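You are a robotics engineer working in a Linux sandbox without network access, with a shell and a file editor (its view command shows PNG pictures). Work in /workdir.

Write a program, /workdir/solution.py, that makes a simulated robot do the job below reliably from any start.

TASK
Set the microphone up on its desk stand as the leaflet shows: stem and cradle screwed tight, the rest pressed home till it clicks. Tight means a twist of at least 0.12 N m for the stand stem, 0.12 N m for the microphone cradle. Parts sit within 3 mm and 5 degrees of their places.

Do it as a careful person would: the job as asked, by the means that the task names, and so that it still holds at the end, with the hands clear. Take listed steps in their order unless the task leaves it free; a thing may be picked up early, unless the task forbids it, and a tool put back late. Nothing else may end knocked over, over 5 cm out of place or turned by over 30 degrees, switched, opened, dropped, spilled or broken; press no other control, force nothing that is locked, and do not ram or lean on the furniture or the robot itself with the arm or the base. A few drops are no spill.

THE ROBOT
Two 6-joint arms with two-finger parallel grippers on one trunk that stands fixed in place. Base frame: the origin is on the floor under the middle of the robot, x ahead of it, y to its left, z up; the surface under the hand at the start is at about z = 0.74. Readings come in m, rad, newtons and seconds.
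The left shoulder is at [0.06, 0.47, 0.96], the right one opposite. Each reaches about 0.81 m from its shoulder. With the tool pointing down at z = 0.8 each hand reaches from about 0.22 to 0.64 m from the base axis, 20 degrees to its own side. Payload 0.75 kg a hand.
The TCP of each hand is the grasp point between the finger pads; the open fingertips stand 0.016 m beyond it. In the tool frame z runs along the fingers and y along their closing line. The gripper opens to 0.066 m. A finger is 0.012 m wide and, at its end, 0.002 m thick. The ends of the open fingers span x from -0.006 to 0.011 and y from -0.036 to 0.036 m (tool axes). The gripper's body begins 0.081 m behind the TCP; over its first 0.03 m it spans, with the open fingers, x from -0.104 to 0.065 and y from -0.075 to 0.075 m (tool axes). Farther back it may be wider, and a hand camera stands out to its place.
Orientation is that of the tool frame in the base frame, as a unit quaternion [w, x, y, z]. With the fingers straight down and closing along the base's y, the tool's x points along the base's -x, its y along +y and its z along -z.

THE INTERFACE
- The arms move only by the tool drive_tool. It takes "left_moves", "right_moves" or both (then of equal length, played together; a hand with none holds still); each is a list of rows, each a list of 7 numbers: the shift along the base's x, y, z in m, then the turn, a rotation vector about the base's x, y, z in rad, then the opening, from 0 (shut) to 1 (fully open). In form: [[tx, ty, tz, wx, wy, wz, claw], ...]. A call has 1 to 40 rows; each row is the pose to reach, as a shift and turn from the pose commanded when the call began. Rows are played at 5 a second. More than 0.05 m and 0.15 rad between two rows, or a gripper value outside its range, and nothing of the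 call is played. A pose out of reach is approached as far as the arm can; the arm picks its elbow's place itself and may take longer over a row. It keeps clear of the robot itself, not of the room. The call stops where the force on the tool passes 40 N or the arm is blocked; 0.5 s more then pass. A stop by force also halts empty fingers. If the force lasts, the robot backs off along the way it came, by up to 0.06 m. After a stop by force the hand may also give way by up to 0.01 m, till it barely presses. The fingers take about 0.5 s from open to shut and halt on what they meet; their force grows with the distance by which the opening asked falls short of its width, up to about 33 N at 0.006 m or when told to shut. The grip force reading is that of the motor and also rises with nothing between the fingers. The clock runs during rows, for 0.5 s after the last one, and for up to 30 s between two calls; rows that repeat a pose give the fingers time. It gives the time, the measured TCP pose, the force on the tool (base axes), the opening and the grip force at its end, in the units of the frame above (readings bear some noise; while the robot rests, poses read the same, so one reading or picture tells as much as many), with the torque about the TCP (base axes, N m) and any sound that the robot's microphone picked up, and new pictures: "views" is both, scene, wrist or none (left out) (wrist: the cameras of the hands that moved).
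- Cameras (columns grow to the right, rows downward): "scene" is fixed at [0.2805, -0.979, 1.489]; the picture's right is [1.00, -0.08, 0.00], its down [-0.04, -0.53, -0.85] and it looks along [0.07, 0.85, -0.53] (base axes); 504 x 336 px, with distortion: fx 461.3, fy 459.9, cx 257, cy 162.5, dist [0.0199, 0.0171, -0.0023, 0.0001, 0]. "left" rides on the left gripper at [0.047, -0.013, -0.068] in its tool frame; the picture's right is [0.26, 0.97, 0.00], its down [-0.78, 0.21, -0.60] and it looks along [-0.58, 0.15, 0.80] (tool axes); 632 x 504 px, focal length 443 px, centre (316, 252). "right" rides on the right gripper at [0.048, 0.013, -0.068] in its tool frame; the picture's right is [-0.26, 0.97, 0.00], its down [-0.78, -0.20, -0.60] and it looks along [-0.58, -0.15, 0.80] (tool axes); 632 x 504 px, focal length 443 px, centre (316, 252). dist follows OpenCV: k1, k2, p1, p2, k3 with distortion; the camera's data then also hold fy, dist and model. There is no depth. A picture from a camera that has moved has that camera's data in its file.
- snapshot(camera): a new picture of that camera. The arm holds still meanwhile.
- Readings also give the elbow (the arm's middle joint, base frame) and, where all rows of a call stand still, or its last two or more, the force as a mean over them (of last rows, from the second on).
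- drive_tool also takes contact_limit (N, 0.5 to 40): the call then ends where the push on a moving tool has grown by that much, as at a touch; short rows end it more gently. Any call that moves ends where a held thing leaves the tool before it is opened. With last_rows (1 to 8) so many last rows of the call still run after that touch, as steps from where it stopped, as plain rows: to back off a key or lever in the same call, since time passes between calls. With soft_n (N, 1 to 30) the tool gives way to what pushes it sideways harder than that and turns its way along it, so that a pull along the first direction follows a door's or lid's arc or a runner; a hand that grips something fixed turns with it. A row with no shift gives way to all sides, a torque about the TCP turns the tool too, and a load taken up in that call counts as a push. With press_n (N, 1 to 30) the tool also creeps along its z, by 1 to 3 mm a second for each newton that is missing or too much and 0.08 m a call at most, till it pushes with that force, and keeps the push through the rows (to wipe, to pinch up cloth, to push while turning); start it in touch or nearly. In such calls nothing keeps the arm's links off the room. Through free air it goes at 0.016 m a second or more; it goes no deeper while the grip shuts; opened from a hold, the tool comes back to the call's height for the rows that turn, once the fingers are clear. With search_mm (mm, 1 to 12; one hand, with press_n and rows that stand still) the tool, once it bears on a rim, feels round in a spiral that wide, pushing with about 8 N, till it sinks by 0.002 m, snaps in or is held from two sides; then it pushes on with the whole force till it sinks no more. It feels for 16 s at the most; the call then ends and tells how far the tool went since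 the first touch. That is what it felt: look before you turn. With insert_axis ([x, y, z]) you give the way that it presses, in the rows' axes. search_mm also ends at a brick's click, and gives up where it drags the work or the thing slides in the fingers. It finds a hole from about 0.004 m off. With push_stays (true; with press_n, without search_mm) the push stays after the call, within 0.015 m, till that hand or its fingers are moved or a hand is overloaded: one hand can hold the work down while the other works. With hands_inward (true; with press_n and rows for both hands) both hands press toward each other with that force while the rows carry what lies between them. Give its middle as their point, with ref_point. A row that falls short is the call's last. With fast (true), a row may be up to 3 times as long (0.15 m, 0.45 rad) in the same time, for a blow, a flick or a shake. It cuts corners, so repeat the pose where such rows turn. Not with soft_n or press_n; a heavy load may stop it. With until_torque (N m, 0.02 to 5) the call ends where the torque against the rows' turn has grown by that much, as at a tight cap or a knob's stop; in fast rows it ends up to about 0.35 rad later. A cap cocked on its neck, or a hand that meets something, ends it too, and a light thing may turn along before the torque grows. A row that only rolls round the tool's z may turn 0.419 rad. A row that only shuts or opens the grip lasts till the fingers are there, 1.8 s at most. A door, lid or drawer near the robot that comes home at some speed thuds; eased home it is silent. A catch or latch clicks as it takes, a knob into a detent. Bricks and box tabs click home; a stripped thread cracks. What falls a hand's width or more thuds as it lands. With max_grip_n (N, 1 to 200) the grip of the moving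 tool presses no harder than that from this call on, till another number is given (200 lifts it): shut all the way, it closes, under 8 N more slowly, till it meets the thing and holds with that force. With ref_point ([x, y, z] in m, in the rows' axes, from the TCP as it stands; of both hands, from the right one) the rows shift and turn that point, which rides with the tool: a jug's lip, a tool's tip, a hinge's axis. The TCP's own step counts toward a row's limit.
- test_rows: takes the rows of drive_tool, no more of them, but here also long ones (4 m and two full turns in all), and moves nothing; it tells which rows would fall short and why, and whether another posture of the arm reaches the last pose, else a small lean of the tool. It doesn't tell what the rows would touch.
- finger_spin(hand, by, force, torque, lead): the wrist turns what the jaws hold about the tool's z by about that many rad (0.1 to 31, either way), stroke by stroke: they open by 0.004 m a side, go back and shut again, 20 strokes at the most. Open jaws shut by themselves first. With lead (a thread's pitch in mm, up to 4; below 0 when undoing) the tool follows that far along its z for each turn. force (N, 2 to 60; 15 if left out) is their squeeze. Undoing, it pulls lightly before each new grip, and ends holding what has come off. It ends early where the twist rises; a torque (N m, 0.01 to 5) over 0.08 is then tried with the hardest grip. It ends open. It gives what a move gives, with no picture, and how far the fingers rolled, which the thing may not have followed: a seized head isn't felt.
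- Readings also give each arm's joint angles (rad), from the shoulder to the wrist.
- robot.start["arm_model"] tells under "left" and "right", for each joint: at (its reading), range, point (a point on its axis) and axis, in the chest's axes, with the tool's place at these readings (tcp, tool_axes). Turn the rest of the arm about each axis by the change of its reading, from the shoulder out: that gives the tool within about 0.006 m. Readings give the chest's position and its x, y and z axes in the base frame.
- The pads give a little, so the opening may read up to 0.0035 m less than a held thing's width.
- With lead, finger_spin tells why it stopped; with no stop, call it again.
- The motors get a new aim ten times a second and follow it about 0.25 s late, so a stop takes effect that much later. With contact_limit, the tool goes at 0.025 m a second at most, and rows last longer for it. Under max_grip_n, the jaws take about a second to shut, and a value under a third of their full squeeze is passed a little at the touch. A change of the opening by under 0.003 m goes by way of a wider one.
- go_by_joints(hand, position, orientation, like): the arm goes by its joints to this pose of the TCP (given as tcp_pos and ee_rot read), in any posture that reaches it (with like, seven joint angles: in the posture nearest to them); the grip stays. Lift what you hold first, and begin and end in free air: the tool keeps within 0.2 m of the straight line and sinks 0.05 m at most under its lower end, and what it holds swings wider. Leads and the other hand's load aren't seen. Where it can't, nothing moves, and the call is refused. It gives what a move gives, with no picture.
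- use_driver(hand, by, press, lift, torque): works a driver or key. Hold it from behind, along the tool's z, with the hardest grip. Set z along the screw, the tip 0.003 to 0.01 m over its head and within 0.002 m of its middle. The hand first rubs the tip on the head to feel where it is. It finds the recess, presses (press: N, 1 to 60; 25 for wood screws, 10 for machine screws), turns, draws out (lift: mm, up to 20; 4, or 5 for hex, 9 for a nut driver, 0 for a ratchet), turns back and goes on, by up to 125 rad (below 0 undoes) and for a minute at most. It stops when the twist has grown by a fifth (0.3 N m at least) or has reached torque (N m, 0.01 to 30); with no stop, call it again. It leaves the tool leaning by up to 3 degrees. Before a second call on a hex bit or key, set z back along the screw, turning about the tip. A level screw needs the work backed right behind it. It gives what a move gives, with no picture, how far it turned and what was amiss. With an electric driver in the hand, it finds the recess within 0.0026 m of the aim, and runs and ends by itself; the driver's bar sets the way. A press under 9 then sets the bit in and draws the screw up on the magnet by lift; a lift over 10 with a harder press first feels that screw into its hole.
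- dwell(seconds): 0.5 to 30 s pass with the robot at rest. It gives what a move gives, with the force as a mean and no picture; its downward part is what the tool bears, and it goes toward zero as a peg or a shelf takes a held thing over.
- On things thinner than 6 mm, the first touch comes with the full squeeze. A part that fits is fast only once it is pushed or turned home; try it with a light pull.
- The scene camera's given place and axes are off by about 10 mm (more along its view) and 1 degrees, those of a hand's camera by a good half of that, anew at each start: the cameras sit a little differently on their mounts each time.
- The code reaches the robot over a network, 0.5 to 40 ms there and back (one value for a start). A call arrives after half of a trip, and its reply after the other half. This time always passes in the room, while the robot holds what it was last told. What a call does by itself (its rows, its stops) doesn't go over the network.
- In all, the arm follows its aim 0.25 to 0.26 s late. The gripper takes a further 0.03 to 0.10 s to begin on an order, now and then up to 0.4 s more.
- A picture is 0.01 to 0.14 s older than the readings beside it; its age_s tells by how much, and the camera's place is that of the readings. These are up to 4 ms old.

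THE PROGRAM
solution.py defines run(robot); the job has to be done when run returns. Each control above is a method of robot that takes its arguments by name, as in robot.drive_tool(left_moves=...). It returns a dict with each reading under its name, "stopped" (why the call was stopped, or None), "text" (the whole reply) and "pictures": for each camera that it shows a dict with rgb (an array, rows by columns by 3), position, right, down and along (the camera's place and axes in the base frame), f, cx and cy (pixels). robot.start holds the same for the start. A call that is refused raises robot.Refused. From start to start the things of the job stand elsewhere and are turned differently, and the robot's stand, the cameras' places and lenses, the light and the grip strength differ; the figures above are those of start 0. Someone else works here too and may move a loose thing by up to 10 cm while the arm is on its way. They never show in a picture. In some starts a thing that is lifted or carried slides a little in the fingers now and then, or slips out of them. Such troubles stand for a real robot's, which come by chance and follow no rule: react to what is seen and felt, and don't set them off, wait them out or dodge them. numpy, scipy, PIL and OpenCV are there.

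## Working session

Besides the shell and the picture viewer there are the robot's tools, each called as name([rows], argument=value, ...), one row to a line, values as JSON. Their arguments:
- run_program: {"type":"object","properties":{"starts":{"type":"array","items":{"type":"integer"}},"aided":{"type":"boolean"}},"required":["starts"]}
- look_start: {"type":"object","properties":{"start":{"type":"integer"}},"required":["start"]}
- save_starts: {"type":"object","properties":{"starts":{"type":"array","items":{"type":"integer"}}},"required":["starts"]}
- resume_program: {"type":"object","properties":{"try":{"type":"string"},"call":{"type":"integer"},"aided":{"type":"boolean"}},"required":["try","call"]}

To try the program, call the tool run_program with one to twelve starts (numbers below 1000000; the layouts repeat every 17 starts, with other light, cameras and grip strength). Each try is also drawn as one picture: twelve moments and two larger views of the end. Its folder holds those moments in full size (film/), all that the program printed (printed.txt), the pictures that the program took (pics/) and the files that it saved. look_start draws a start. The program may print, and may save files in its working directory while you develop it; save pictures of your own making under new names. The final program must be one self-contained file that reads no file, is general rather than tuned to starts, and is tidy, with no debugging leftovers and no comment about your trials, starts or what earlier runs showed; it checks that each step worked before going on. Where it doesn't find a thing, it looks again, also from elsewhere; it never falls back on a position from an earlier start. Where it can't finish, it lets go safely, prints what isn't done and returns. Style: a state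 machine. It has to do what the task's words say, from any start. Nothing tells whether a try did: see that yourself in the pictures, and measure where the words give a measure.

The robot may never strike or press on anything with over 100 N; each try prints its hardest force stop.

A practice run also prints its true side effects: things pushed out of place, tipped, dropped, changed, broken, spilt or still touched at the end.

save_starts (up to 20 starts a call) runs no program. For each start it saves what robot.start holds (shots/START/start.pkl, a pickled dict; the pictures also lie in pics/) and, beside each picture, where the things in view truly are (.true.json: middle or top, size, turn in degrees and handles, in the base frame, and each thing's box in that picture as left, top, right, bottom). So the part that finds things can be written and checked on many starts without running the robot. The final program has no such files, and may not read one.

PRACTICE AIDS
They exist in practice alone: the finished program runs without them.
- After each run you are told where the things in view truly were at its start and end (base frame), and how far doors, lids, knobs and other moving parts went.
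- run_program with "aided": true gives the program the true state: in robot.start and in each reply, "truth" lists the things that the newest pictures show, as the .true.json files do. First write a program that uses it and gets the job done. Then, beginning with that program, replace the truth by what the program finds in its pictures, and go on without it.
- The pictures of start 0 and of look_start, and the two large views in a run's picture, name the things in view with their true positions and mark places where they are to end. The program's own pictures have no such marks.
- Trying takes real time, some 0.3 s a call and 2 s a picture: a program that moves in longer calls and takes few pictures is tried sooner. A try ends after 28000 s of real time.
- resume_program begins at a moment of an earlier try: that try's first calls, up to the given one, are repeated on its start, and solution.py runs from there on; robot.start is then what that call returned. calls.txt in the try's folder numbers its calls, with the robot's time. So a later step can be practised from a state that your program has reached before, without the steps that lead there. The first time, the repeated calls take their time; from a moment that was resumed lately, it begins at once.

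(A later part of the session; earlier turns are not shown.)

```bash
cd /workdir && cat src/60_room* src/70_hand*
```

```text
# ---------------------------------------------------------------- keeping clear of things

FINGER_BALLS = np.array([[1, 1, 12.5, 2.5], [7, 1, 12.5, 2.5], [-1, 3.5, 5, 4], [7, 3.5, 5, 4],
                         [-3, 6, -6, 6], [8, 6, -6, 6], [-6, 10.5, -22, 9], [8, 10.5, -22, 9],
                         [-9, 15, -40, 13], [9, 15, -40, 13], [-10, 14, -62, 14], [10, 14, -62, 14]]) * MM
BODY_BALLS = np.array([[x, y, -96, 16] for x in (-14, 14) for y in (-62, -38, -13, 13, 38, 62)]
                      + [[-83, 0, -105, 32], [-45, 0, -115, 26], [52, 0, -77, 22], [38, 0, -102, 20],
                         [0, 0, -128, 36], [0, 0, -165, 34], [0, 0, -200, 34]]) * MM
LOAD_BALLS = {
    "stem": [[0, 0, 12, 15], [0, 0, 35, 10], [0, 0, 55, 10], [0, 0, 73, 9]],
    "cradle": [[0, 0, 12, 15], [0, 0, 31, 25]],
    "body": [[0, 0, z, 16] for z in (14, 36, 58, 80, 104)],
    "grille": [[0, 0, 17, 20], [0, 0, 34, 19]],
    "shield": ([[0, 0, 14, 7], [0, 0, 33, 11], [0, 0, 54, 11]] + [[0, 0, z, 6] for z in range(75, 170, 15)]
               + [[0, 34 * np.cos(a), 209 + 34 * np.sin(a), 9] for a in np.arange(14) * np.pi / 7]),
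}
ROBOT_BODY = Solids([pose((-0.12, 0, 0.6)), pose((-0.2, 0, 1.2))] + [pose(p) for p in SHOULDER.values()],
                    [(0.3, 0.7, 0.235), (0.2, 0.25, 0.5), (0.08, 0.08, 0.12), (0.08, 0.08, 0.12)],
                    [False, False, True, True])
CLUTTER_CORNER, CLUTTER_STEP, CLUTTER_CELLS = np.array([0.1, -0.7, TABLE + 0.005]), 0.01, (80, 141, 34)


def travel_length(change):
    return np.linalg.norm(change * [0.6, 0.6, 0.45, 0.2, 0.2, 0.1], axis=-1)


def passable_part(a, b, passable):
    """The postures on the straight way from a to b up to the first that is not passable, and whether b is reached."""
    Q = np.linspace(a, b, 2 + int(travel_length(b - a) / 0.012))[1:]
    good = passable(Q)
    return Q[:np.argmin(np.r_[good, False])], good.all()


def connect(ends, targets, passable):
    """Grows a tree of ways from each end toward the targets. Returns the first way on which they meet, or None."""
    trees = [[[end]] for end in ends]

    def grow(tree, target):
        way = tree[np.argmin(travel_length(np.array([way[-1] for way in tree]) - target))]
        Q, reached = passable_part(way[-1], target, passable)
        Q = Q if reached else Q[:len(Q) * 3 // 4]
        tree += [way + [q] for q in Q[::-8]]
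        return way + list(Q[-1:]), reached

    for i, target in enumerate([ends[0], *targets]):
        one, _ = grow(trees[i % 2], target)
        other, met = grow(trees[1 - i % 2], one[-1])
        if met:
            return (one + other[-2::-1])[::-1 if i % 2 else 1]
    return None


def shorten(path, passable):
    """Cuts the corners of a way."""
    points = [q for a, b in zip(path, path[1:]) for q in np.linspace(a, b, 2 + int(travel_length(b - a) / 0.05))[1:]]
    short = [path[0]]
    while points:
        far = next((i for i in range(len(points) - 1, 0, -1) if passable_part(short[-1], points[i], passable)[1]), 0)
        short.append(points[far])
        points = points[far + 1:]
    return short


class Room:
    """Distances from an arm to the table, the job's things, the other arm and whatever else stands about."""

    def __init__(self, world):
        self.world, self.hands, self.clutter, self.free = world, {}, None, False
        self.random = np.random.default_rng(1)

    def map_clutter(self, views):
        """Counts as taken all space up to 0.18 m over the table through which no view saw bare wood."""
        world = self.world
        cells = CLUTTER_CORNER + CLUTTER_STEP * grid(*map(np.arange, CLUTTER_CELLS[:2] + (18,)))
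        free = self.free | (world.solids().distance(cells) < 0.03) | (cells[:, 0] < 0.22)
        for view in views:
            near = apply(inverse(world.camera(view)), cells)
            bare = cv2.morphologyEx(np.uint8(view.wood()), cv2.MORPH_OPEN, round_kernel(4)) > 0
            wood, shown = view.lookup(bare, view.project(near))
            free |= wood & shown & (near[:, 2] > 0.05)
        self.free = free
        height = (np.cumsum(free.reshape(CLUTTER_CELLS[:2] + (18,)), 2) == 0).sum(2)
        height = ndimage.grey_closing(ndimage.grey_opening(height, 2), 4)
        taken = np.arange(CLUTTER_CELLS[2]) < height[..., None]
        self.clutter = (ndimage.distance_transform_edt(~taken) - ndimage.distance_transform_edt(taken)) * CLUTTER_STEP

    def arm_solids(self, side, q, width):
        """An arm from its elbow on, as boxes and a cylinder."""
        T, points, _ = chain(side, q + self.world.zeros(side))
        along = unit(points[4] - points[2])
        forearm = pose((points[2] + points[4]) / 2, rot(unit(np.cross(Z, along)) * np.arccos(along[2])))
        blocks = np.array([[2, -2, 13, 14, 17], [0, -50, 22, 28, 31], [-20, -105, 96, 78, 30],
                           [50, -80, 25, 25, 25], [0, -175, 38, 38, 60]]) * MM
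        blocks[:2, 3] += width / 2
        solids = Solids([*(T @ pose(blocks[:, :1] * X + blocks[:, 1:2] * Z)), forearm],
                        [*blocks[:, 2:], (0.04, 0.04, 0.18)], [False] * 5 + [True])
        return solids.placed(self.world.stand(side))

    def other_arm(self, side):
        """The other arm as it stands, with what it holds."""
        hand = next(hand for hand in self.hands.values() if hand.side != side)
        solids = self.arm_solids(hand.side, hand.q, hand.width)
        return solids + SHAPES[hand.load[0]].solids.placed(hand.tool @ hand.load[1]) if hand.load else solids

    def unsure(self):
        """The space in which the missing things may stand."""
        lost = self.world.lost.values()
        heights = [max(offset[2, 3] + SHAPES[name].height for name, offset in group.items()) for _, group in lost]
        return Solids([pose(place) for place, _ in lost], [(0.14, 0.14, h) for h in heights], [True] * len(lost))

    def clearance(self, side, Q, width, load=None, touching=(), extra=Solids()):
        """The least distance to any obstacle in each posture.

        load is a held thing's name and its pose in the tool's axes. The fingers' ends and the load may
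        come near the things named in touching, and near the table if "table" is among them.
        """
        world = self.world
        good = within_range(Q)
        out = np.full(len(Q), -1.0)
        if not good.any():
            return out
        T, points, _ = chain(side, Q[good] + world.zeros(side))
        finger = FINGER_BALLS + [0, width / 2, 0, 0]
        balls = np.vstack([finger, finger * [1, -1, 1, 1], BODY_BALLS])
        is_load = np.zeros(len(balls), bool)
        if load:
            held = np.array(LOAD_BALLS[load[0]]) * MM
            balls = np.vstack([balls, np.c_[apply(load[1], held[:, :3]), held[:, 3]]])
            is_load = np.arange(len(balls)) >= len(is_load)
        forearm = points[:, 4:5] + np.linspace(0.15, 1, 6)[:, None] * (points[:, 2:3] - points[:, 4:5])
        centres = apply(world.stand(side), np.concatenate([apply(T, balls[:, :3]), forearm], 1))
        radii, is_load = np.r_[balls[:, 3], [0.036] * 6], np.r_[is_load, [False] * 6]
        may_touch = is_load | np.r_[balls[:, 2] > -0.05, [False] * 6]
        distance = centres[..., 2] - TABLE
        if "table" in touching:
            distance[:, may_touch] = np.where(is_load, 1, radii + 0.005 + 2 * (distance - radii))[:, may_touch]
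        away = [*touching, load and load[0]]
        touched = [name for name in world.things if name not in touching or name == away[-1]]
        for solids, which in ((world.solids(away) + ROBOT_BODY + extra, slice(None)),
                              (world.solids(touched), ~may_touch)):
            some = centres[:, which]
            distance[:, which] = np.minimum(distance[:, which], solids.distance(some.reshape(-1, 3)).reshape(some.shape[:2]))
        if self.clutter is None:
            other = centres[..., 2] - (TABLE + 0.26)
        else:
            index = np.moveaxis((centres - CLUTTER_CORNER) / CLUTTER_STEP, -1, 0)
            other = ndimage.map_coordinates(self.clutter, index, order=1, mode="nearest")
            other += np.maximum(index[2] - CLUTTER_CELLS[2], 0) * CLUTTER_STEP + 0.01 * may_touch
        out[good] = (np.minimum(distance, other) - radii).min(1)
        return out

    def detours(self, side, ends, count):
        """Random postures about the way between two, most of them higher and nearer to the shoulder."""
        world, random = self.world, self.random
        along = np.clip(random.uniform(-0.3, 1.3, (count, 1)), 0, 1)
        Q = ends[0] + along * (ends[1] - ends[0])
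        first, last = world.tool(side, ends)
        turn = unrot(last[:3, :3] @ first[:3, :3].T)
        T = pose(first[:3, 3] + along * (last - first)[:3, 3], np.array([rot(a * turn) for a in along]) @ first[:3, :3])
        T[::2] = world.tool(side, Q[::2])
        reach = random.uniform(0.02, 0.3, (count, 1))
        shift = reach * unit(random.normal(size=(count, 3)) * 0.7 + Z * 0.8
                             + 0.4 * unit(SHOULDER[side] - T[:, :3, 3]) - 0.4 * T[:, :3, 2])
        yaw, pitch = random.normal(size=(2, count)) * reach[:, 0] * 2
        Q = world.joints(side, pose(T[:, :3, 3] + shift, spin(2, yaw) @ T[:, :3, :3] @ spin(1, pitch / 2)), Q)
        return Q[within_range(Q)]

    def route(self, side, start, goal, width, load=None):
        """Postures between which straight moves of the joints are clear, or None. A load is tipped little."""
        world = self.world
        ends = np.array([np.clip(start, JOINT_LOW + 1e-3, JOINT_HIGH - 1e-3), goal])
        tools = world.tool(side, ends)
        extra = self.other_arm(side) + self.unsure()
        at_ends = self.clearance(side, ends, width, load, (), extra)

        def passable(Q):
            T = world.tool(side, Q)
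            gone = np.linalg.norm(T[:, None, :3, 3] - tools[:, :3, 3], axis=2)
            needed = np.minimum(margin, (at_ends - 0.002 + 8 * margin * gone).min(1))
            good = self.clearance(side, Q, width, load, (), extra) >= needed
            return good & (lean_of(T @ load[1]) < lean_of(tools @ load[1]).max() + tip) if load else good

        for margin, tip in ((0.018, 0.35), (0.018, 0.8), (0.01, 1.6)):
            Q = self.detours(side, ends, 600)
            if path := connect(ends, Q[passable(Q)][:200], passable):
                return shorten(shorten(path, passable)[::-1], passable)[::-1]
        return None
# ---------------------------------------------------------------- moving one hand

STIFFNESS = np.array([43, 265, 227, 10.4, 37, 10.4])
PLAY = np.array([2.3, 3.5, 6, 2, 2, 2]) * 0.001
NOTICED = np.array([0.7, 1.5, 1.5, 2, 2, 2]) * 0.001
SAG = np.array([0, 0.039, 0.023, 0.03, 0.03, 0])
GAP = 0.018


class Trouble(Exception):
    """A step could not be carried out."""
    weight, missing = 1, None


class Missing(Trouble):
    """A thing is not where it was believed to be."""

    def __init__(self, name):
        super().__init__(f"the {name} is not where it was")
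        self.missing = name


class NotFound(Trouble):
    """A thing is nowhere to be seen."""
    weight = 4


class Hand:
    """One arm. Its aim is kept ahead of the wanted posture by the sag and the friction of each joint."""

    def __init__(self, robot, side, world, room):
        self.robot, self.side, self.world, self.room = robot, side, world, room
        room.hands[side] = self
        self.clicked = False
        self.read(robot.start)
        self.claw = min(1.0, self.width / FULL_OPENING)
        self.lead, self.unsure = self.slack(self.q)[0], np.ones(6, bool)

    def read(self, reply):
        side = self.side
        q = np.delete(reply[f"{side}_joint angles"], 2) * JOINT_SIGN[side]
        T = chain(side, q)[0]
        error = np.r_[reply[f"{side}_tcp_pos"] - T[:3, 3],
                      unrot(from_quaternion(reply[f"{side}_ee_rot"]) @ T[:3, :3].T)]
        weight = np.array([3, 3, 3, 1, 1, 1])
        J = jacobian(side, q) * weight[:, None]
        self.q = q + np.linalg.solve(J.T @ J + np.eye(6), J.T @ (weight * error))
        self.listen(reply)
        self.width = reply[f"{side}_gripper_width"]
        self.force = np.array(reply[f"{side}_wrist_force"])
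        self.twist = -np.array(reply[f"{side}_wrist_torque"]) @ T[:3, 2]

    def listen(self, reply):
        self.clicked |= any(sound in str(reply.get("heard")) for sound in ("snap", "click"))

    @property
    def tool(self):
        return self.world.tool(self.side, self.q)

    @property
    def load(self):
        held = [name for name in self.world.things if self.world.held_by(name) == self.side]
        return (held[0], self.world.where(held[0])) if held else None

    @property
    def has_dropped(self):
        return self.load and self.width < 0.002

    def joints(self, T, near=None):
        return self.world.joints(self.side, T, self.q if near is None else near)

    def eased(self, T):
        """A tool pose, leant outward as far as is needed to bring it within easy reach."""
        axis = unit(np.cross(T[:3, 3] - SHOULDER[self.side], Z))
        poses = [pose(T[:3, 3], rot(lean * axis) @ T[:3, :3]) for lean in np.arange(0, 0.6, 0.03)]
        return poses[np.argmax(self.joints(np.array(poses))[:, 2] > 0.55)]

    def slack(self, q):
        """The lead that each joint needs against gravity, and against its friction."""
        T, points, axes = chain(self.side, q)
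        sag = SAG * np.cross(axes, (T[:3, 3] + points[4]) / 2 - points)[:, 2]
        return sag, PLAY + np.abs(sag) * [0, 0.5, 0, 0, 0, 0]

    def drive(self, aims, claws=None, **options):
        """Plays joint aims as rows from the present aim."""
        start, rows = chain(self.side, self.q + self.lead)[0], []
        for T, claw in zip(chain(self.side, np.array(aims))[0], claws or [self.claw] * len(aims)):
            rows.append([*(T[:3, 3] - start[:3, 3]), *unrot(T[:3, :3] @ start[:3, :3].T), claw])
        reply = self.robot.drive_tool(**{f"{self.side}_moves": np.array(rows).tolist()}, **options)
        self.read(reply)
        self.claw, self.lead = rows[-1][6], aims[-1] - self.q
        if reply["stopped"]:
            self.lead, self.unsure[:] = self.slack(self.q)[0] * ("now the measured one" not in reply["text"]), True
        return reply

    def follow(self, Q, push=0.0, hold=0, **options):
        """Moves through postures. push is a downward force to be added at each of them."""
        start, last, way, aims = self.q, self.q, np.zeros(6), []
        for q in Q:
            sag, play = self.slack(q)
            moved = np.abs(q - last) > NOTICED
            way, last = np.where(moved, np.sign(q - last), way), np.where(moved, q, last)
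            bend = -push * jacobian(self.side, q)[2] / STIFFNESS
            aims.append(q + sag + bend + play * np.clip(way + 2 * bend / play, -1, 1))
        reply = self.drive(aims + aims[-1:] * hold, **options)
        if not (push or reply["stopped"]):
            moved = (self.q - start) * way > 0.003
            self.lead += moved * np.where(self.unsure, 1, 0.4) * (sag + play * way - self.lead)
            self.lead = np.clip(self.lead, sag - play - 0.008, sag + play + 0.008)
            self.unsure &= ~moved
        return reply

    def line(self, T, step=0.012):
        """The postures on a straight line to a tool pose."""
        start, Q = self.tool, [self.q]
        shift, turn = T[:3, 3] - start[:3, 3], unrot(T[:3, :3] @ start[:3, :3].T)
        count = 1 + int(max(np.linalg.norm(shift) / step, np.linalg.norm(turn) / 0.1))
        for part in np.arange(1, count + 1) / count:
            Q.append(self.joints(pose(start[:3, 3] + part * shift, rot(part * turn) @ start[:3, :3]), Q[-1]))
        if not np.isfinite(Q).all() or count > 38:
            raise Trouble(f"the {self.side} hand cannot go straight there")
        return Q[1:]

    def move(self, T, step=0.012, **options):
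        return self.expect_free(self.follow(self.line(T, step), **options))

    def settle(self, T, point=(0, 0, 0), within=MM, step=0.012):
        """Goes straight to a pose and corrects until a point of the tool is within reach of its place."""
        for attempt in range(8):
            error = apply(self.tool, np.array([point]))[0] - apply(T, np.array([point]))[0]
            turned = np.linalg.norm(unrot(self.tool[:3, :3] @ T[:3, :3].T))
            if np.linalg.norm(error * [1, 1, 0.35]) < within * (1 + attempt / 10) and turned < 0.025:
                return
            self.move(T, step, hold=1)

    def expect_free(self, reply):
        if reply["stopped"]:
            raise Trouble(f"the {self.side} hand was stopped: {reply['stopped']}")
        if self.has_dropped:
            raise Trouble(f"the {self.load[0]} has slipped out")
        return reply

    def travel(self, goal):
        """Goes to a posture by a clear route."""
        if not within_range(goal):
            raise Trouble(f"the {self.side} hand does not reach there")
        for _ in range(3):
            load = self.load
            route = self.room.route(self.side, self.q, goal, self.width, load)
            if route is None:
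                raise Trouble(f"no clear route for the {self.side} hand")
            Q = []
            for a, b in zip(route, route[1:]):
                T = chain(self.side, np.linspace(a, b, 21))[0]
                pace = max(np.linalg.norm(np.diff(T[:, :3, 3], axis=0), axis=1).max() / (0.025 if load else 0.036),
                           max(np.linalg.norm(unrot(u[:3, :3] @ v[:3, :3].T)) for u, v in zip(T, T[1:])) / 0.115,
                           np.abs(b - a).max() / 20 / 0.13)
                speed = np.minimum(1, np.arange(1, int(20 * pace) + 5) / 3)
                speed = np.minimum(speed, speed[::-1])
                Q += list(a + (np.cumsum(speed) / speed.sum())[:, None] * (b - a))
            for part in np.array_split(Q, 1 + len(Q) // 26):
                self.expect_free(self.follow(part))
            if np.abs(self.q - goal).max() < 0.15:
                return
            if np.abs(self.q - goal)[3] > 1.5:
                self.untangle()
        raise Trouble(f"the {self.side} arm does not take the posture asked")

    def untangle(self):
        """Turns a wrist that has flipped over back, high above the table."""
        self.move(shifted(self.tool, Z * np.clip(TABLE + 0.4 - self.tool[2, 3], 0, 0.2)))
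        T = chain(self.side, self.q)[0]
        like = np.insert(solve_joints(self.side, T) * JOINT_SIGN[self.side], 2, 0)
        turn = unrot(T[:3, :3])
        angle = np.linalg.norm(turn)
        self.read(self.robot.go_by_joints(hand=self.side, position=T[:3, 3].tolist(), like=like.tolist(),
                                          orientation=[np.cos(angle / 2), *(np.sin(angle / 2) * unit(turn))]))
        self.lead, self.unsure[:] = self.slack(self.q)[0], True

    def roll(self, angle, step, hold=0, **options):
        """Turns the last joint alone; any push stays as it is."""
        angles = np.linspace(0, angle, 2 + int(abs(angle) / step))[1:]
        aims = list(self.q + self.lead + np.outer(angles, np.eye(6)[5]))
        return self.drive(aims + aims[-1:] * hold, **options)

    def push(self, force):
        return self.follow([self.q], force, hold=2)

    def lower(self, T, most):
        """Lowers the load step by step to a pose, or till it clicks. Where it stays, the push grows up to a force.

        Returns the postures from which it did not sink.
        """
        held, force, stays = self.load[1], 0.2, []
        for _ in range(30):
            q, height = self.q, (self.tool @ held - T)[2, 3]
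            if height < 0 or force > most or self.clicked:
                break
            self.expect_free(self.follow([self.joints(shifted(T, (height - 0.004) * Z) @ inverse(held))], force, 2))
            if (self.tool @ held - T)[2, 3] > height - MM:
                force, stays = force + 2, stays + [q]
            else:
                force = max(0.2, force - 2)
        return stays

    def back_off(self, distance):
        self.move(self.eased(self.tool @ pose(-distance * Z)))

    def withdraw(self, shift):
        """Goes straight as far along a shift as the way gets no tighter."""
        T = shifted(self.tool, np.linspace(0, 1, 11)[:, None] * shift)
        Q = self.joints(T)
        free = self.room.clearance(self.side, Q, self.width, self.load, extra=self.room.other_arm(self.side))
        reached = np.argmin(np.r_[free >= min(free[0] - 0.003, 0.008), False]) - 1
        if reached > 0 and within_range(Q[reached]):
            self.follow(self.line(T[reached]))

    def grip(self, width):
        """Opens or shuts the fingers to a width; 0 grips with full force."""
        self.claw = min(1.0, width / FULL_OPENING)
        self.drive([self.q + self.lead] * 2)

    def lower_load(self):
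        """Lowers what is held straight down till it touches something."""
        if load := self.load:
            height = SHAPES[load[0]].solids.placed(self.tool @ load[1]).spans()[0].min() - TABLE
            self.follow(self.line(self.eased(shifted(self.tool, -height * Z))), contact_limit=5)
            self.world.put(load[0], self.tool @ load[1], FALLEN)

    def clear_out(self):
        """Loosens the fingers and draws them back from whatever they are at."""
        self.grip(max(self.claw * FULL_OPENING, self.width + GAP * (self.claw == 0)))
        self.withdraw(-0.09 * self.tool[:3, 2])

    def view(self):
        reply = self.robot.snapshot(camera=self.side)
        self.listen(reply)
        return self.world.add(View(self.side, reply["pictures"][self.side], self.q, self.width))

    def sees(self, tools, points):
        """Which points of the room the camera would see from each tool pose, past the fingers and the load."""
        mount, model = self.world.mount(self.side), self.world.views[0]
        on_tool = apply(inverse(tools), points).reshape(-1, 3)
        near = apply(inverse(mount), on_tool)
        seen = (np.abs(model.project(near) - model.centre) < model.size / 2 - 15).all(1) & (near[:, 2] > 0.04)
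        seen &= ~fingers_hide(self.width - 0.004, mount[:3, 3], on_tool)
        if self.load:
            seen &= ~SHAPES[self.load[0]].solids.placed(self.load[1]).hides(mount[:3, 3], on_tool)
        return seen.reshape(len(tools), -1)
```

```bash
cd /workdir && cat src/72_scout* src/74_plan*
```

```text
# ---------------------------------------------------------------- finding the things

WORK_MIDDLE = np.array([0.46, 0.0, TABLE])
WORK_SPAN = (0.24, 0.32)


def turned(step, end=2 * np.pi):
    return pose(R=spin(2, np.arange(0, end, step)))


class Scout:
    """Chooses where to look from, and finds the things."""

    def __init__(self, world, room, hands):
        self.world, self.room, self.hands = world, room, hands
        self.random = np.random.default_rng(2)

    def park(self, hand):
        side = np.sign(SHOULDER[hand.side][1])
        goal = hand.joints(pose((0.27, 0.47 * side, TABLE + 0.37), pointing(0, 0.1)), np.zeros(6))
        if np.abs(goal - hand.q).max() > 0.1:
            hand.travel(goal)

    def use(self, hand):
        """Gets the other hand out of the way."""
        for other in self.hands.values():
            if other is not hand:
                self.park(other)
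        return hand

    def overviews(self, hand, aim, ranges, count=4000):
        """Clear postures from which the camera looks down at about the aim."""
        toward = aim - SHOULDER[hand.side]
        heading = np.arctan2(toward[1], toward[0]) + self.random.uniform(-1.3, 1.3, count)
        along = pointing(heading, self.random.uniform(0.15, 0.85, count))[..., 2]
        R = pointing(heading, np.arccos(-along[:, 2]), self.random.uniform(-1.1, 1.1, count))
        R = R @ spin(2, yaw_of(self.world.mount(hand.side)))
        distance = self.random.uniform(*ranges, (count, 1))
        eyes = aim + self.random.normal(size=(count, 3)) * [0.2, 0.2, 0] * distance - along * distance
        Q = hand.joints(pose(eyes, R) @ inverse(self.world.mount(hand.side)), np.zeros(6))[eyes[:, 0] > 0.2]
        Q = Q[within_range(Q) & (Q[:, 4] > 0.35) & (np.abs(Q[:, 3]) < 1.3) & (Q[:, 2] > 0.55)][:600]
        return Q[self.room.clearance(hand.side, Q, hand.width, hand.load, extra=self.room.unsure()) > 0.025]

    def tour(self, hand, aim, cells, seen, count, ranges):
        """Takes pictures of the aim from unlike postures, covering the cells that were seen least."""
        if not hand.load and hand.claw < 1:
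            hand.grip(FULL_OPENING)
        Q = self.overviews(hand, aim, ranges)
        if not len(Q):
            return []
        tools = self.world.tool(hand.side, Q)
        covered = hand.sees(tools, cells)
        centred = hand.sees(tools, aim + grid([-0.05, 0.05], [-0.05, 0.05], [0.01])).mean(1)
        views, weight = [], [2, 2, 1.5, 1.5, 1.5, 0.7]
        for _ in range(count):
            earlier = np.array([view.q for view in self.world.views[-20:] if view.side == hand.side] + [hand.q])
            unlike = np.linalg.norm((Q[:, None] - earlier) * weight, axis=2)
            gain = covered @ 0.5 ** seen / (0.5 ** seen).sum()
            best = np.argmax(2 * gain + 0.5 * np.minimum(unlike.min(1), 1.6) - 0.12 * unlike[:, -1] + 2 * centred)
            hand.travel(Q[best])
            views.append(hand.view())
            seen += covered[best]
        return views

    def survey(self):
        """Looks the table over with both hands, corrects the arms' readings and finds the things."""
        world = self.world
        world.forget()
        aim, views = WORK_MIDDLE, []
        offsets = grid(*(np.linspace(-s, s, 9) for s in WORK_SPAN), [0.03])
        seen = np.zeros(len(offsets))
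        for hand in self.hands.values():
            self.use(hand)
            own = []
            for count in (2, 5):
                own += self.tour(hand, aim, aim * [0, 1, 0] + WORK_MIDDLE + offsets, seen, count, (0.34, 0.52))
                discs = [(world.camera(view) @ disc.T)[:3, 3] for view in views + own if (disc := world.spot_disc(view))]
                aim = np.r_[np.median(discs, 0)[:2], TABLE] if discs else aim
            if not world.fit_mount(own):
                raise Trouble(f"the {hand.side} camera does not show its fingers")
            views += own
        agreed = world.anchor(views)
        if min(sum(view.side == side for view in agreed) for side in self.hands) < 4:
            raise Missing("base")
        place = world.where("base")[:3, 3]
        del world.things["base"]
        world.put("base", world.search(SHAPES["base"], views, turned(0.1), place[None])[0], spread=FRESH)
        world.observe(views)
        middle = WORK_MIDDLE + place * Y
        for name in ("shield", "cradle", "grille", "body", "stem"):
            world.lost[name] = middle, dict.fromkeys([name] + ["holder"] * (name == "shield"), pose())
            self.adopt(name, views, self.best_fit(name, views, [self.standing(name, views, middle, WORK_SPAN)]), CLEARLY_SEEN)
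        world.observe(views, (3,))
        self.room.map_clutter(views)

    def standing(self, name, views, middle, span):
        """The likeliest pose of a thing that stands upright within span of the middle, and what it rests on."""
        world = self.world
        rough = SHAPES[{"shield": "rod", "base": "disc"}.get(name, name)]
        T, = world.search(rough, views, pose()[None], world.free_places(middle, span, 0.004))
        if rough is not SHAPES[name]:
            T, = world.search(SHAPES[name], views, turned(0.05), T[:3, 3] + grid(*[[-0.002, 0, 0.002]] * 2, [0]))
        return T, ON_TABLE if T[2, 3] == TABLE else FALLEN

    def guesses(self, name, views, middle, span):
        """The ways in which a missing thing may have come to rest: upright, in its holder, on the stand or fallen."""
        world, shape = self.world, SHAPES[name]
        yield self.standing(name, views, middle, span)
        if name == "shield" and "holder" in world.things:
            yield world.where("holder"), ON_STAND
        if name in PARTS and "base" in world.things and PARTS[name].partner in world.group("base"):
            heights = grid([0], [0], np.arange(0, PARTS[name].entry + 0.003, 0.002))
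            yield world.search(shape, views, world.where("base")[None] @ PARTS[name].seat, heights)[0], ON_STAND
        for pitch in FALLEN_PITCHES.get(name, ()):
            stances = turned(0.26 if pitch < np.pi else 7) @ shape.stance(pitch)
            for T in world.search(shape, views, stances, world.free_places(middle, span, 0.006), 5, 6):
                yield world.polish(shape, views, T, self.random), FALLEN

    def best_fit(self, name, views, guesses):
        """Fits a missing thing to the views from each guess. Returns the best fit's quality, pose and rest."""
        world, fits = self.world, []
        known = dict(world.things)
        for T, rest in guesses:
            self.suppose(name, views, T, rest)
            fits.append((world.shows(views, name) or 0, world.where(name), rest))
            world.things = dict(known)
        world.observe(views, (4,))
        return max(fits, key=lambda fit: fit[0])

    def suppose(self, name, views, T, rest):
        world = self.world
        world.put(name, T, rest, spread=FRESH if rest == ON_TABLE else 4)
        for other, offset in world.lost[name][1].items():
            if rest == ON_TABLE or name == "base":
                world.fix(other, name, offset)
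        world.observe(views, (5, 4))

    def adopt(self, name, views, fit, least):
        """Notes a missing thing's place if the fit's quality is at least so good."""
        if fit[0] > least:
            self.suppose(name, views, *fit[1:])
            del self.world.lost[name]
        return fit[0] > least

    def look_round(self, name, aim, span, count, ranges, turn=0):
        """Takes pictures of the table about an aim and fits a missing thing to them. Returns the views and the fit."""
        hands = sorted(self.hands.values(), key=lambda hand: (bool(hand.load), np.linalg.norm(SHOULDER[hand.side] - aim)))
        cells = aim + grid(*[np.linspace(-span, span, 7)] * 2, [0.03])
        views = self.tour(self.use(hands[turn]), aim, cells, np.zeros(len(cells)), count, ranges)
        if not views:
            return views, (0,)
        self.world.observe(views)
        return views, self.best_fit(name, views, self.guesses(name, views, aim, (span, span)))

    def find(self, name):
        """Looks for a missing thing, from farther afield each time, and checks from close by what looks like it."""
        middle = np.r_[self.world.lost[name][0][:2], TABLE]
        for attempt, span in enumerate((0.15, 0.22, 0.35)):
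            views, fit = self.look_round(name, middle, span, 3 + attempt, (0.3 + 0.03 * attempt, 0.48), attempt % 2)
            if fit[0] > SEEN:
                place = SHAPES[name].middle(fit[1])
                self.world.lost[name] = np.r_[place[:2], self.world.lost[name][0][2]], self.world.lost[name][1]
                if fit[0] < SURELY_SEEN or fit[2] == FALLEN:
                    near = 0.18 + SHAPES[name].height / 2
                    close, check = self.look_round(name, np.r_[place[:2], TABLE], 0.036, 3, (near, near + 0.1))
                    views, fit = views + close, check if close else fit
                if self.adopt(name, views, fit, (SEEN + CLEARLY_SEEN) / 2):
                    return self.room.map_clutter(views)
        raise NotFound(f"the {name} cannot be found")

    def inspect(self, name):
        """Looks at a part on the stand from two sides, and whether the things about are still in their places."""
        world, T = self.world, self.world.where(name)
        hand = min(self.hands.values(), key=lambda hand: np.linalg.norm(hand.tool[:3, 3] - T[:3, 3]))
        points = np.vstack([T[:3, 3] + grid([0], [0], [0, 0.05]), apply(world.where("base"), grid([-0.04, 0.06], [-0.04, 0.04], [0.01]))])
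        views = self.tour(hand, points[:3].mean(0), points, np.zeros(len(points)), 2, (0.24, 0.34))
        if not views:
            raise Trouble(f"the {name} cannot be looked at")
        self.fit(views[0], "base", name)
        world.observe(views, (4, 3))
        if (world.shows(views, name) or 0) < SEEN:
            raise Missing(name)
        for other in set(world.things) - {"holder", name, *world.group("base")}:
            if (world.shows(views, other) or 1) < SEEN / 2:
                world.lose(other, world.where(other)[:3, 3])

    def peek(self, hand, T, name, points):
        """Looks past the load at points of a thing, from a clear pose near to a tool pose."""
        shift = self.random.normal(size=(3000, 3)) * self.random.uniform(0, 0.06, (3000, 1))
        pitch, yaw = self.random.uniform(-0.1, 0.7, 3000), self.random.normal(size=3000) * 0.15
        tools = pose(T[:3, 3] + shift, spin(2, yaw) @ T[:3, :3] @ spin(1, pitch))
        Q = hand.joints(tools, hand.joints(T, np.zeros(6)))
        score = hand.sees(tools, points).mean(1) - 3 * np.linalg.norm(shift, axis=1) - 0.4 * np.hypot(pitch, yaw)
        best = np.argsort(np.where(within_range(Q) & (Q[:, 2] > 0.5), -score, 9))[:400]
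        clear = self.room.clearance(hand.side, Q[best], hand.width, hand.load) > 0.015
        if not clear.any():
            raise Trouble(f"the {name} cannot be looked at")
        hand.travel(Q[best[clear][0]])
        self.glance(hand, name, hand.load[0])

    def glance(self, hand, *names):
        """Takes a close picture and fits a thing to it, and the others named if they are in view."""
        self.fit(hand.view(), *names)

    def fit(self, view, *names):
        for name in names:
            if (name == names[0] or self.world.in_view(view, name)) and not self.world.refit(view, name):
                raise Missing(name)
# ---------------------------------------------------------------- choosing a hand and a grasp

HEADINGS, ROLLS = np.arange(72) * np.pi / 36, np.linspace(-2.7, 2.7, 55)
BACK_OFF, HIGH_BACK_OFF, LIFT, HOVER, SET_DOWN_FROM = 0.06, 0.08, 0.04, 0.016, 0.05
SOCKET = np.array([0.0601, 0, 0.028])
LONGEST_STROKE = 2.9
PROBES = grid(*[np.linspace(-4, 4, 21)] * 2, [0]) * MM


@dataclass(frozen=True)
class Grip:
    """A way to hold a part: at a height on its axis, the tool tilted from straight above and short of its full depth."""
    height: float
    tilt: float
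    cost: float
    short: float = 0.0

    def holds(self):
        return backed(grasps(Z * self.height, HEADINGS, self.tilt), self.short)


def usual_grips(height, *tilts):
    return [Grip(height, tilt, 0.12 * i) for i, tilt in enumerate(tilts)]


def spare_grips(height, short, cost=0.4):
    """Grips for a part that has fallen over, with the camera on either side of it."""
    return [Grip(height, sign * tilt, cost + 0.6 * tilt - 0.2 * sign, short)
            for sign in (1, -1) for tilt in (0.9, 1.05, 1.25, 1.4, 1.57, 1.75, 1.9, 2.1, 2.3)]


@dataclass(frozen=True)
class Part:
    """A part's place in the base's axes, and how it is gripped.

    Lowered on to its partner, it can meet the rim at entry over its seat, and is past the rim at inside.
    It can be seated only while the pads hold it between the two heights in firm.
    """
    partner: str
    seat: np.ndarray
    entry: float
    inside: float
    firm: tuple
    grips: list
    turning_height: float = None


PARTS = {
    "stem": Part("base", pose(Z * 0.021), 0.0089, 0.0058, (0.022, 0.062),
                 usual_grips(0.04, 0, 0.3, 0.6, 0.9, 1.2) + spare_grips(0.046, 0.003), 0.014),
    "cradle": Part("stem", pose(Z * 0.0908), 0.0102, 0.0067, (0.02, 0.041),
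                   usual_grips(0.029, 0, 0.3, 0.6, 0.9) + spare_grips(0.027, 0.002), 0.028),
    "body": Part("cradle", pose(Z * 0.112), 0.026, 0.02, (0.035, 0.078),
                 usual_grips(0.062, 0.6, 0.3, 0.9, 1.2) + spare_grips(0.06, 0.002)),
    "grille": Part("body", pose(Z * 0.197), 0.034, 0.024, (0.012, 0.037),
                   usual_grips(0.024, 0.6, 0.9, 0.3) + spare_grips(0.026, 0.002)),
    "shield": Part("base", pose((0.0601, 0, 0.013)), 0.014, 0.009, (0.03, 0.108),
                   usual_grips(0.078, 1.25, 1.4) + usual_grips(0.128, 1.25, 1.4) + spare_grips(0.051, 0.006)
                   + spare_grips(0.09, 0.005, 0.6) + spare_grips(0.128, 0.005, 0.6)),
}


def grasps(point, headings, tilt):
    """Tool poses, in a thing's axes, that have a point of it between the pads."""
    return pose(point, pointing(headings, tilt)) @ pose(-PAD)


def pad_height(hold):
    return apply(hold, PAD[None])[0, 2]


def width_in(name, hold):
    """The width of a thing where a tool pose in its axes has it between the pads."""
    return SHAPES[name].width(pad_height(hold))


def opening_for(name, hold, fallen=False):
    return min(FULL_OPENING, width_in(name, hold) + (GAP if fallen else 0.03))


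def backed(tools, distance=BACK_OFF):
    return tools @ pose(-distance * Z)


def standing_off(tools, distance=BACK_OFF):
    """Poses short of a grasp from which the camera has the thing well in view."""
    return tools @ pose((0.018, 0, -distance))


def ease(Q):
    """How easy postures are, up to 1: under 0 at a joint's end, at full stretch or with a straight wrist."""
    margin = np.minimum(Q - JOINT_LOW, JOINT_HIGH - Q).min(-1)
    worst = np.min([margin / 0.25 - 0.1, (Q[..., 2] - 0.48) / 0.35, (np.abs(Q[..., 4]) - 0.15) / 0.35], 0)
    return np.nan_to_num(np.minimum(worst, 1), nan=-1)


def likeliest_hole(misses):
    """Where to try next for a hole that is believed to be at the origin, after meeting its rim at some points."""
    def would_enter(points):
        return np.exp(-(np.linalg.norm((PROBES[:, None] - points)[..., :2], axis=2) / (1.1 * MM)) ** 4)

    chance = np.exp(-np.linalg.norm(PROBES, axis=1) / (1.2 * MM))
    chance *= np.prod(1 - 0.85 * would_enter(np.reshape(misses, (-1, 3))), 1)
    return PROBES[np.argmax(would_enter(PROBES) @ chance)]


class Planner:
    """Rates the ways to take hold of things and to bring them to their places."""

    def __init__(self, world, room, hands):
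        self.world, self.room, self.hands = world, room, hands

    def rate(self, hand, tools, passed, width, touching, load=None, extra=Solids()):
        """How good each tool pose is to work at (not at all up to 0), given the poses passed on the way."""
        Q = hand.joints(tools, np.zeros(6))
        score = ease(Q)
        for T in (tools, *passed):
            good = score > 0
            P = hand.joints(T[good], Q[good])
            free = self.room.clearance(hand.side, P, width, load, touching, extra)
            score[good] = np.min([score[good], (free - 0.002) / 0.016, ease(P) + 0.4], 0)
        return np.where(score > 0, score + 0.2 * np.nan_to_num(np.cos(Q[:, 3] / 2) * np.cos(Q[:, 5] / 2)), -9)

    def rate_picks(self, hand, name, T, holds):
        """Rates taking up a part that is at T with each of some holds of one grip."""
        tools = T @ holds
        passed = standing_off(tools), backed(tools, BACK_OFF / 2), shifted(tools, LIFT * Z)
        return self.rate(hand, tools, passed, opening_for(name, holds[0], lean_of(T) > 0.5), (name, "table"))

    def rate_places(self, hand, name, hold, turns):
        """Rates seating a part that is held in one way, turned about its axis by each of the turns."""
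        part = PARTS[name]
        if not part.firm[0] < pad_height(hold) < part.firm[1]:
            return np.full(len(turns), -9.0)
        tools = self.world.where("base") @ part.seat @ pose(R=spin(2, turns)) @ hold
        above = shifted(tools, Z * (part.entry + HOVER))
        score = self.rate(hand, tools, [above, backed(tools), backed(tools, BACK_OFF / 2)], opening_for(name, hold), (name,))
        carried = self.rate(hand, above, [], width_in(name, hold), (part.partner, "base"), (name, inverse(hold)))
        return np.minimum(score, carried + 0.3)

    def seatable(self, hand, name, grip):
        """How good each hold of a grip is for seating a part. Only the shield cannot be turned freely."""
        score = self.rate_places(hand, name, grip.holds()[0], HEADINGS)
        return np.maximum(score, np.roll(score, 36)) if name == "shield" else np.full(len(score), score.max())

    def ways(self, name):
        return [(hand, grip) for hand in self.hands.values() for grip in PARTS[name].grips]

    def best_pick(self, name, T, ways, seatable):
        """The best of some ways to take up a part that is at T, as its score, hand and hold.

        A hold that cannot seat the part is the last choice, unless it leaves room below for the other hand.
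        """
        options = [(-np.inf, None, None)]
        for hand, grip in ways:
            holds = grip.holds()
            picks = self.rate_picks(hand, name, T, holds)
            if picks.max() > 0:
                places = seatable(hand, name, grip)
                direct = np.minimum(picks, places) + 0.2 * (picks + places)
                score = np.where(places > 0, direct, 0.7 * picks - 5 * (grip.height < PARTS[name].firm[1])) - grip.cost
                options += [(score[i], hand, holds[i]) for i in np.flatnonzero(picks > 0)]
        return max(options, key=lambda option: option[0])

    def pick(self, name):
        _, hand, hold = self.best_pick(name, self.world.where(name), self.ways(name), self.seatable)
        if not hand:
            raise Trouble(f"no hand can take up the {name}")
        return hand, hold

    def place(self, hand, name):
        """The best turn about its axis with which to seat a held part, or None."""
        turns = np.array([0, np.pi]) if name == "shield" else HEADINGS
        score = self.rate_places(hand, name, inverse(self.world.where(name)), turns)
        return pose(R=spin(2, turns[score.argmax()])) if score.max() > 0 else None

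    def put_down(self, hand, name):
        """A free place near by and a stance for a held part, if possible such that it can be taken up for seating."""
        world, shape, held = self.world, SHAPES[name], self.world.where(name)
        hold, now = inverse(held), hand.tool @ held
        level = pose(R=spin(2, np.array([0, np.pi]) + (name != "shield") * np.arctan2(hold[0, 1], hold[1, 1])))
        stances = np.array([*shape.stance(FALLEN_PITCHES[name][0]) @ level] + [pose()] * (name != "shield"))
        cells = now[:3, 3] * [1, 1, 0] + grid(*[np.linspace(-0.32, 0.32, 17)] * 2, [TABLE])
        cells = cells[(np.abs(cells - WORK_MIDDLE - world.where("base")[1, 3] * Y)[:, :2] < WORK_SPAN).all(1)]
        poses = (pose(R=spin(2, yaw_of(now))) @ turned(0.524)[:, None] @ stances).reshape(-1, 1, 4, 4)
        poses = shifted(poses, cells).reshape(-1, 4, 4)
        tools = poses @ hold
        score = self.rate(hand, tools, [shifted(tools, SET_DOWN_FROM * Z), backed(tools)], hand.width + GAP,
                          ("table",), (name, held))
        good = score > max(0, 0.7 * score.max())
        if not good.any():
            raise Trouble(f"there is no place to put the {name} down")
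        poses, way = poses[good], travel_length(hand.joints(tools[good], np.zeros(6)) - hand.q)
        seatable = functools.cache(self.seatable)
        ways = [(taker, grip) for taker, grip in self.ways(name) if seatable(taker, name, grip).max() > 0]
        some = {*np.argsort(way)[:8], *self.room.random.permutation(len(poses))[:24]}
        return poses[max(some, key=lambda i: min(self.best_pick(name, poses[i], ways, seatable)[0], 0.7) - way[i])]

    def hand_over(self, giver, taker, name):
        """A posture in which the giver holds a part out, and the hold with which the other hand takes it, or None."""
        world, held = self.world, self.world.where(name)
        grips = PARTS[name].grips[:2]
        holds = np.vstack([grip.holds() for grip in grips])
        places = np.concatenate([self.seatable(taker, name, grip) for grip in grips])
        holds, places = holds[places > 0], places[places > 0]
        if not len(holds):
            return None
        cells = grid([0.34, 0.4, 0.46], np.arange(-0.15, 0.16, 0.05), [0.86, 0.94, 1.02], HEADINGS[::3])
        poses = pose(cells[:, :3], spin(2, cells[:, 3]))
        tools = poses @ inverse(held)
        giving = np.minimum(self.rate(giver, tools, [backed(tools)], 0.04, (), (name, held)), 1)
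        reaching = ease(taker.joints(poses[:, None] @ holds, np.zeros(6)))
        apart = -((poses[:, None] @ holds)[..., :3, 2] * tools[:, None, :3, 2]).sum(-1)
        promise = np.minimum(giving[:, None], np.minimum(reaching, places)) + 0.5 * np.minimum(apart, 0.7)
        options = []
        for i in np.argsort(-promise.max(1))[:25]:
            q = giver.joints(tools[i], np.zeros(6))
            if giving[i] > 0:
                extra = self.room.arm_solids(giver.side, q, 0.04) + SHAPES[name].solids.placed(poses[i])
                clear = self.rate(taker, standing_off(poses[i] @ holds), [], 0.04, (), extra=extra)
                taking = self.rate(taker, poses[i] @ holds, [], 0.04, (), extra=self.room.arm_solids(giver.side, q, 0.04))
                score = np.min([clear, taking, places], 0) + 0.1 * places
                options.append((min(score.max(), giving[i] + 0.1), q, holds[score.argmax()]))
        best = max(options, key=lambda option: option[0], default=[0])
        return best[1:] if best[0] > 0 else None

    def upright_posture(self, hand, name, T):
        height = PARTS[name].turning_height + PAD[2]
        return hand.joints(pose(T[..., :3, 3] + Z * height, pointing(0, 0)), np.zeros(6)) * [1, 1, 1, 1, 1, 0]

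    def roll_room(self, hand, name):
        """For each of the ROLLS, the room that an upright hand has at a part on the stand, and on its way there."""
        Q = self.upright_posture(hand, name, self.world.where(name)) + np.outer(ROLLS, np.eye(6)[5])
        if ease(Q).max() <= 0:
            return np.zeros((2, len(Q)))
        T, width = self.world.tool(hand.side, Q), SHAPES[name].width(PARTS[name].turning_height) + GAP
        passed = T, backed(T, HIGH_BACK_OFF / 2), backed(T, HIGH_BACK_OFF), standing_off(T, HIGH_BACK_OFF)
        free = [np.where(within_range(P), self.room.clearance(hand.side, P, width, None, (name, "base", "stem")), 1)
                for P in hand.joints(np.array(passed), Q)]
        return free[0], np.min(free, 0)

    def stroke(self, name):
        """A hand that can turn a part on the stand far with its tool upright, or None.

        With it come the first and the last roll of a stroke, and the roll at which to come and go.
        """
        rooms = {hand: self.roll_room(hand, name) for hand in self.hands.values()}
        for margin, least in ((0.015, 18), (0.008, 12), (0.003, 6)):
            for hand, (free, overhead) in rooms.items():
                labels, _ = ndimage.label(free > margin)
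                span = labels == np.bincount(labels, labels > 0).argmax()
                if labels.any() and span.sum() >= least and overhead[span].max() > margin:
                    rolls = ROLLS[span]
                    spare = max(0, rolls[-1] - rolls[0] - LONGEST_STROKE) / 2
                    way_in = np.minimum(overhead[span], 0.03) - 0.002 * np.abs(rolls - rolls[0] - spare)
                    return hand, rolls[0] + spare, rolls[-1] - spare, rolls[way_in.argmax()]
        return None

    def upright_ease(self, T):
        """How easily the better hand gets upright over the cradle's seat, for poses of the base."""
        return np.max([ease(self.upright_posture(hand, "cradle", shifted(T @ PARTS["cradle"].seat, 0.007 * Z)))
                       for hand in self.hands.values()], 0)

    def base_shift(self):
        """The least shift of the base over free table that brings it within easy reach of an upright hand."""
        T, others = self.world.where("base"), self.world.solids(self.world.group("base"))
        shifts = grid(np.arange(-0.15, 0.1501, 0.005), np.arange(-0.15, 0.1501, 0.005), [0])
        length = np.linalg.norm(shifts, axis=1)
        free = np.min([others.distance(apply(T, np.array([[x, 0, 0.01]])) + part * shifts) - radius
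                       for x, radius in ((0, 0.055), (0.06, 0.016)) for part in (0.25, 0.5, 0.75, 1)], 0)
        easy = self.upright_ease(shifted(T, shifts))
        score = np.minimum(easy, 0.6) + 15 * np.minimum(free, 0.02) - 4 * length - 40 * np.maximum(length - 0.04, 0)
        score[(easy < 0.15) | (free < 0.004)] = -np.inf
        if not np.isfinite(score.max()):
            raise Trouble("the base cannot be brought within reach")
        return shifts[score.argmax()]

    def drag(self, shift):
        """The best hand and grasp on the base's socket for shifting the base."""
        holds = np.vstack([grasps(SOCKET, HEADINGS[::18], tilt) for tilt in (0.1, 0.35, 0.6, 0.85)])
        tools = self.world.where("base") @ holds
        passed = standing_off(tools), shifted(tools, shift), shifted(backed(tools), shift)
        scores = {hand: self.rate(hand, tools, passed, width_in("base", holds[0]) + GAP, ("base",)) for hand in self.hands.values()}
        hand = max(scores, key=lambda hand: scores[hand].max())
        if scores[hand].max() <= 0:
            raise Trouble("no hand can take hold of the base")
        return hand, holds[scores[hand].argmax()]
```

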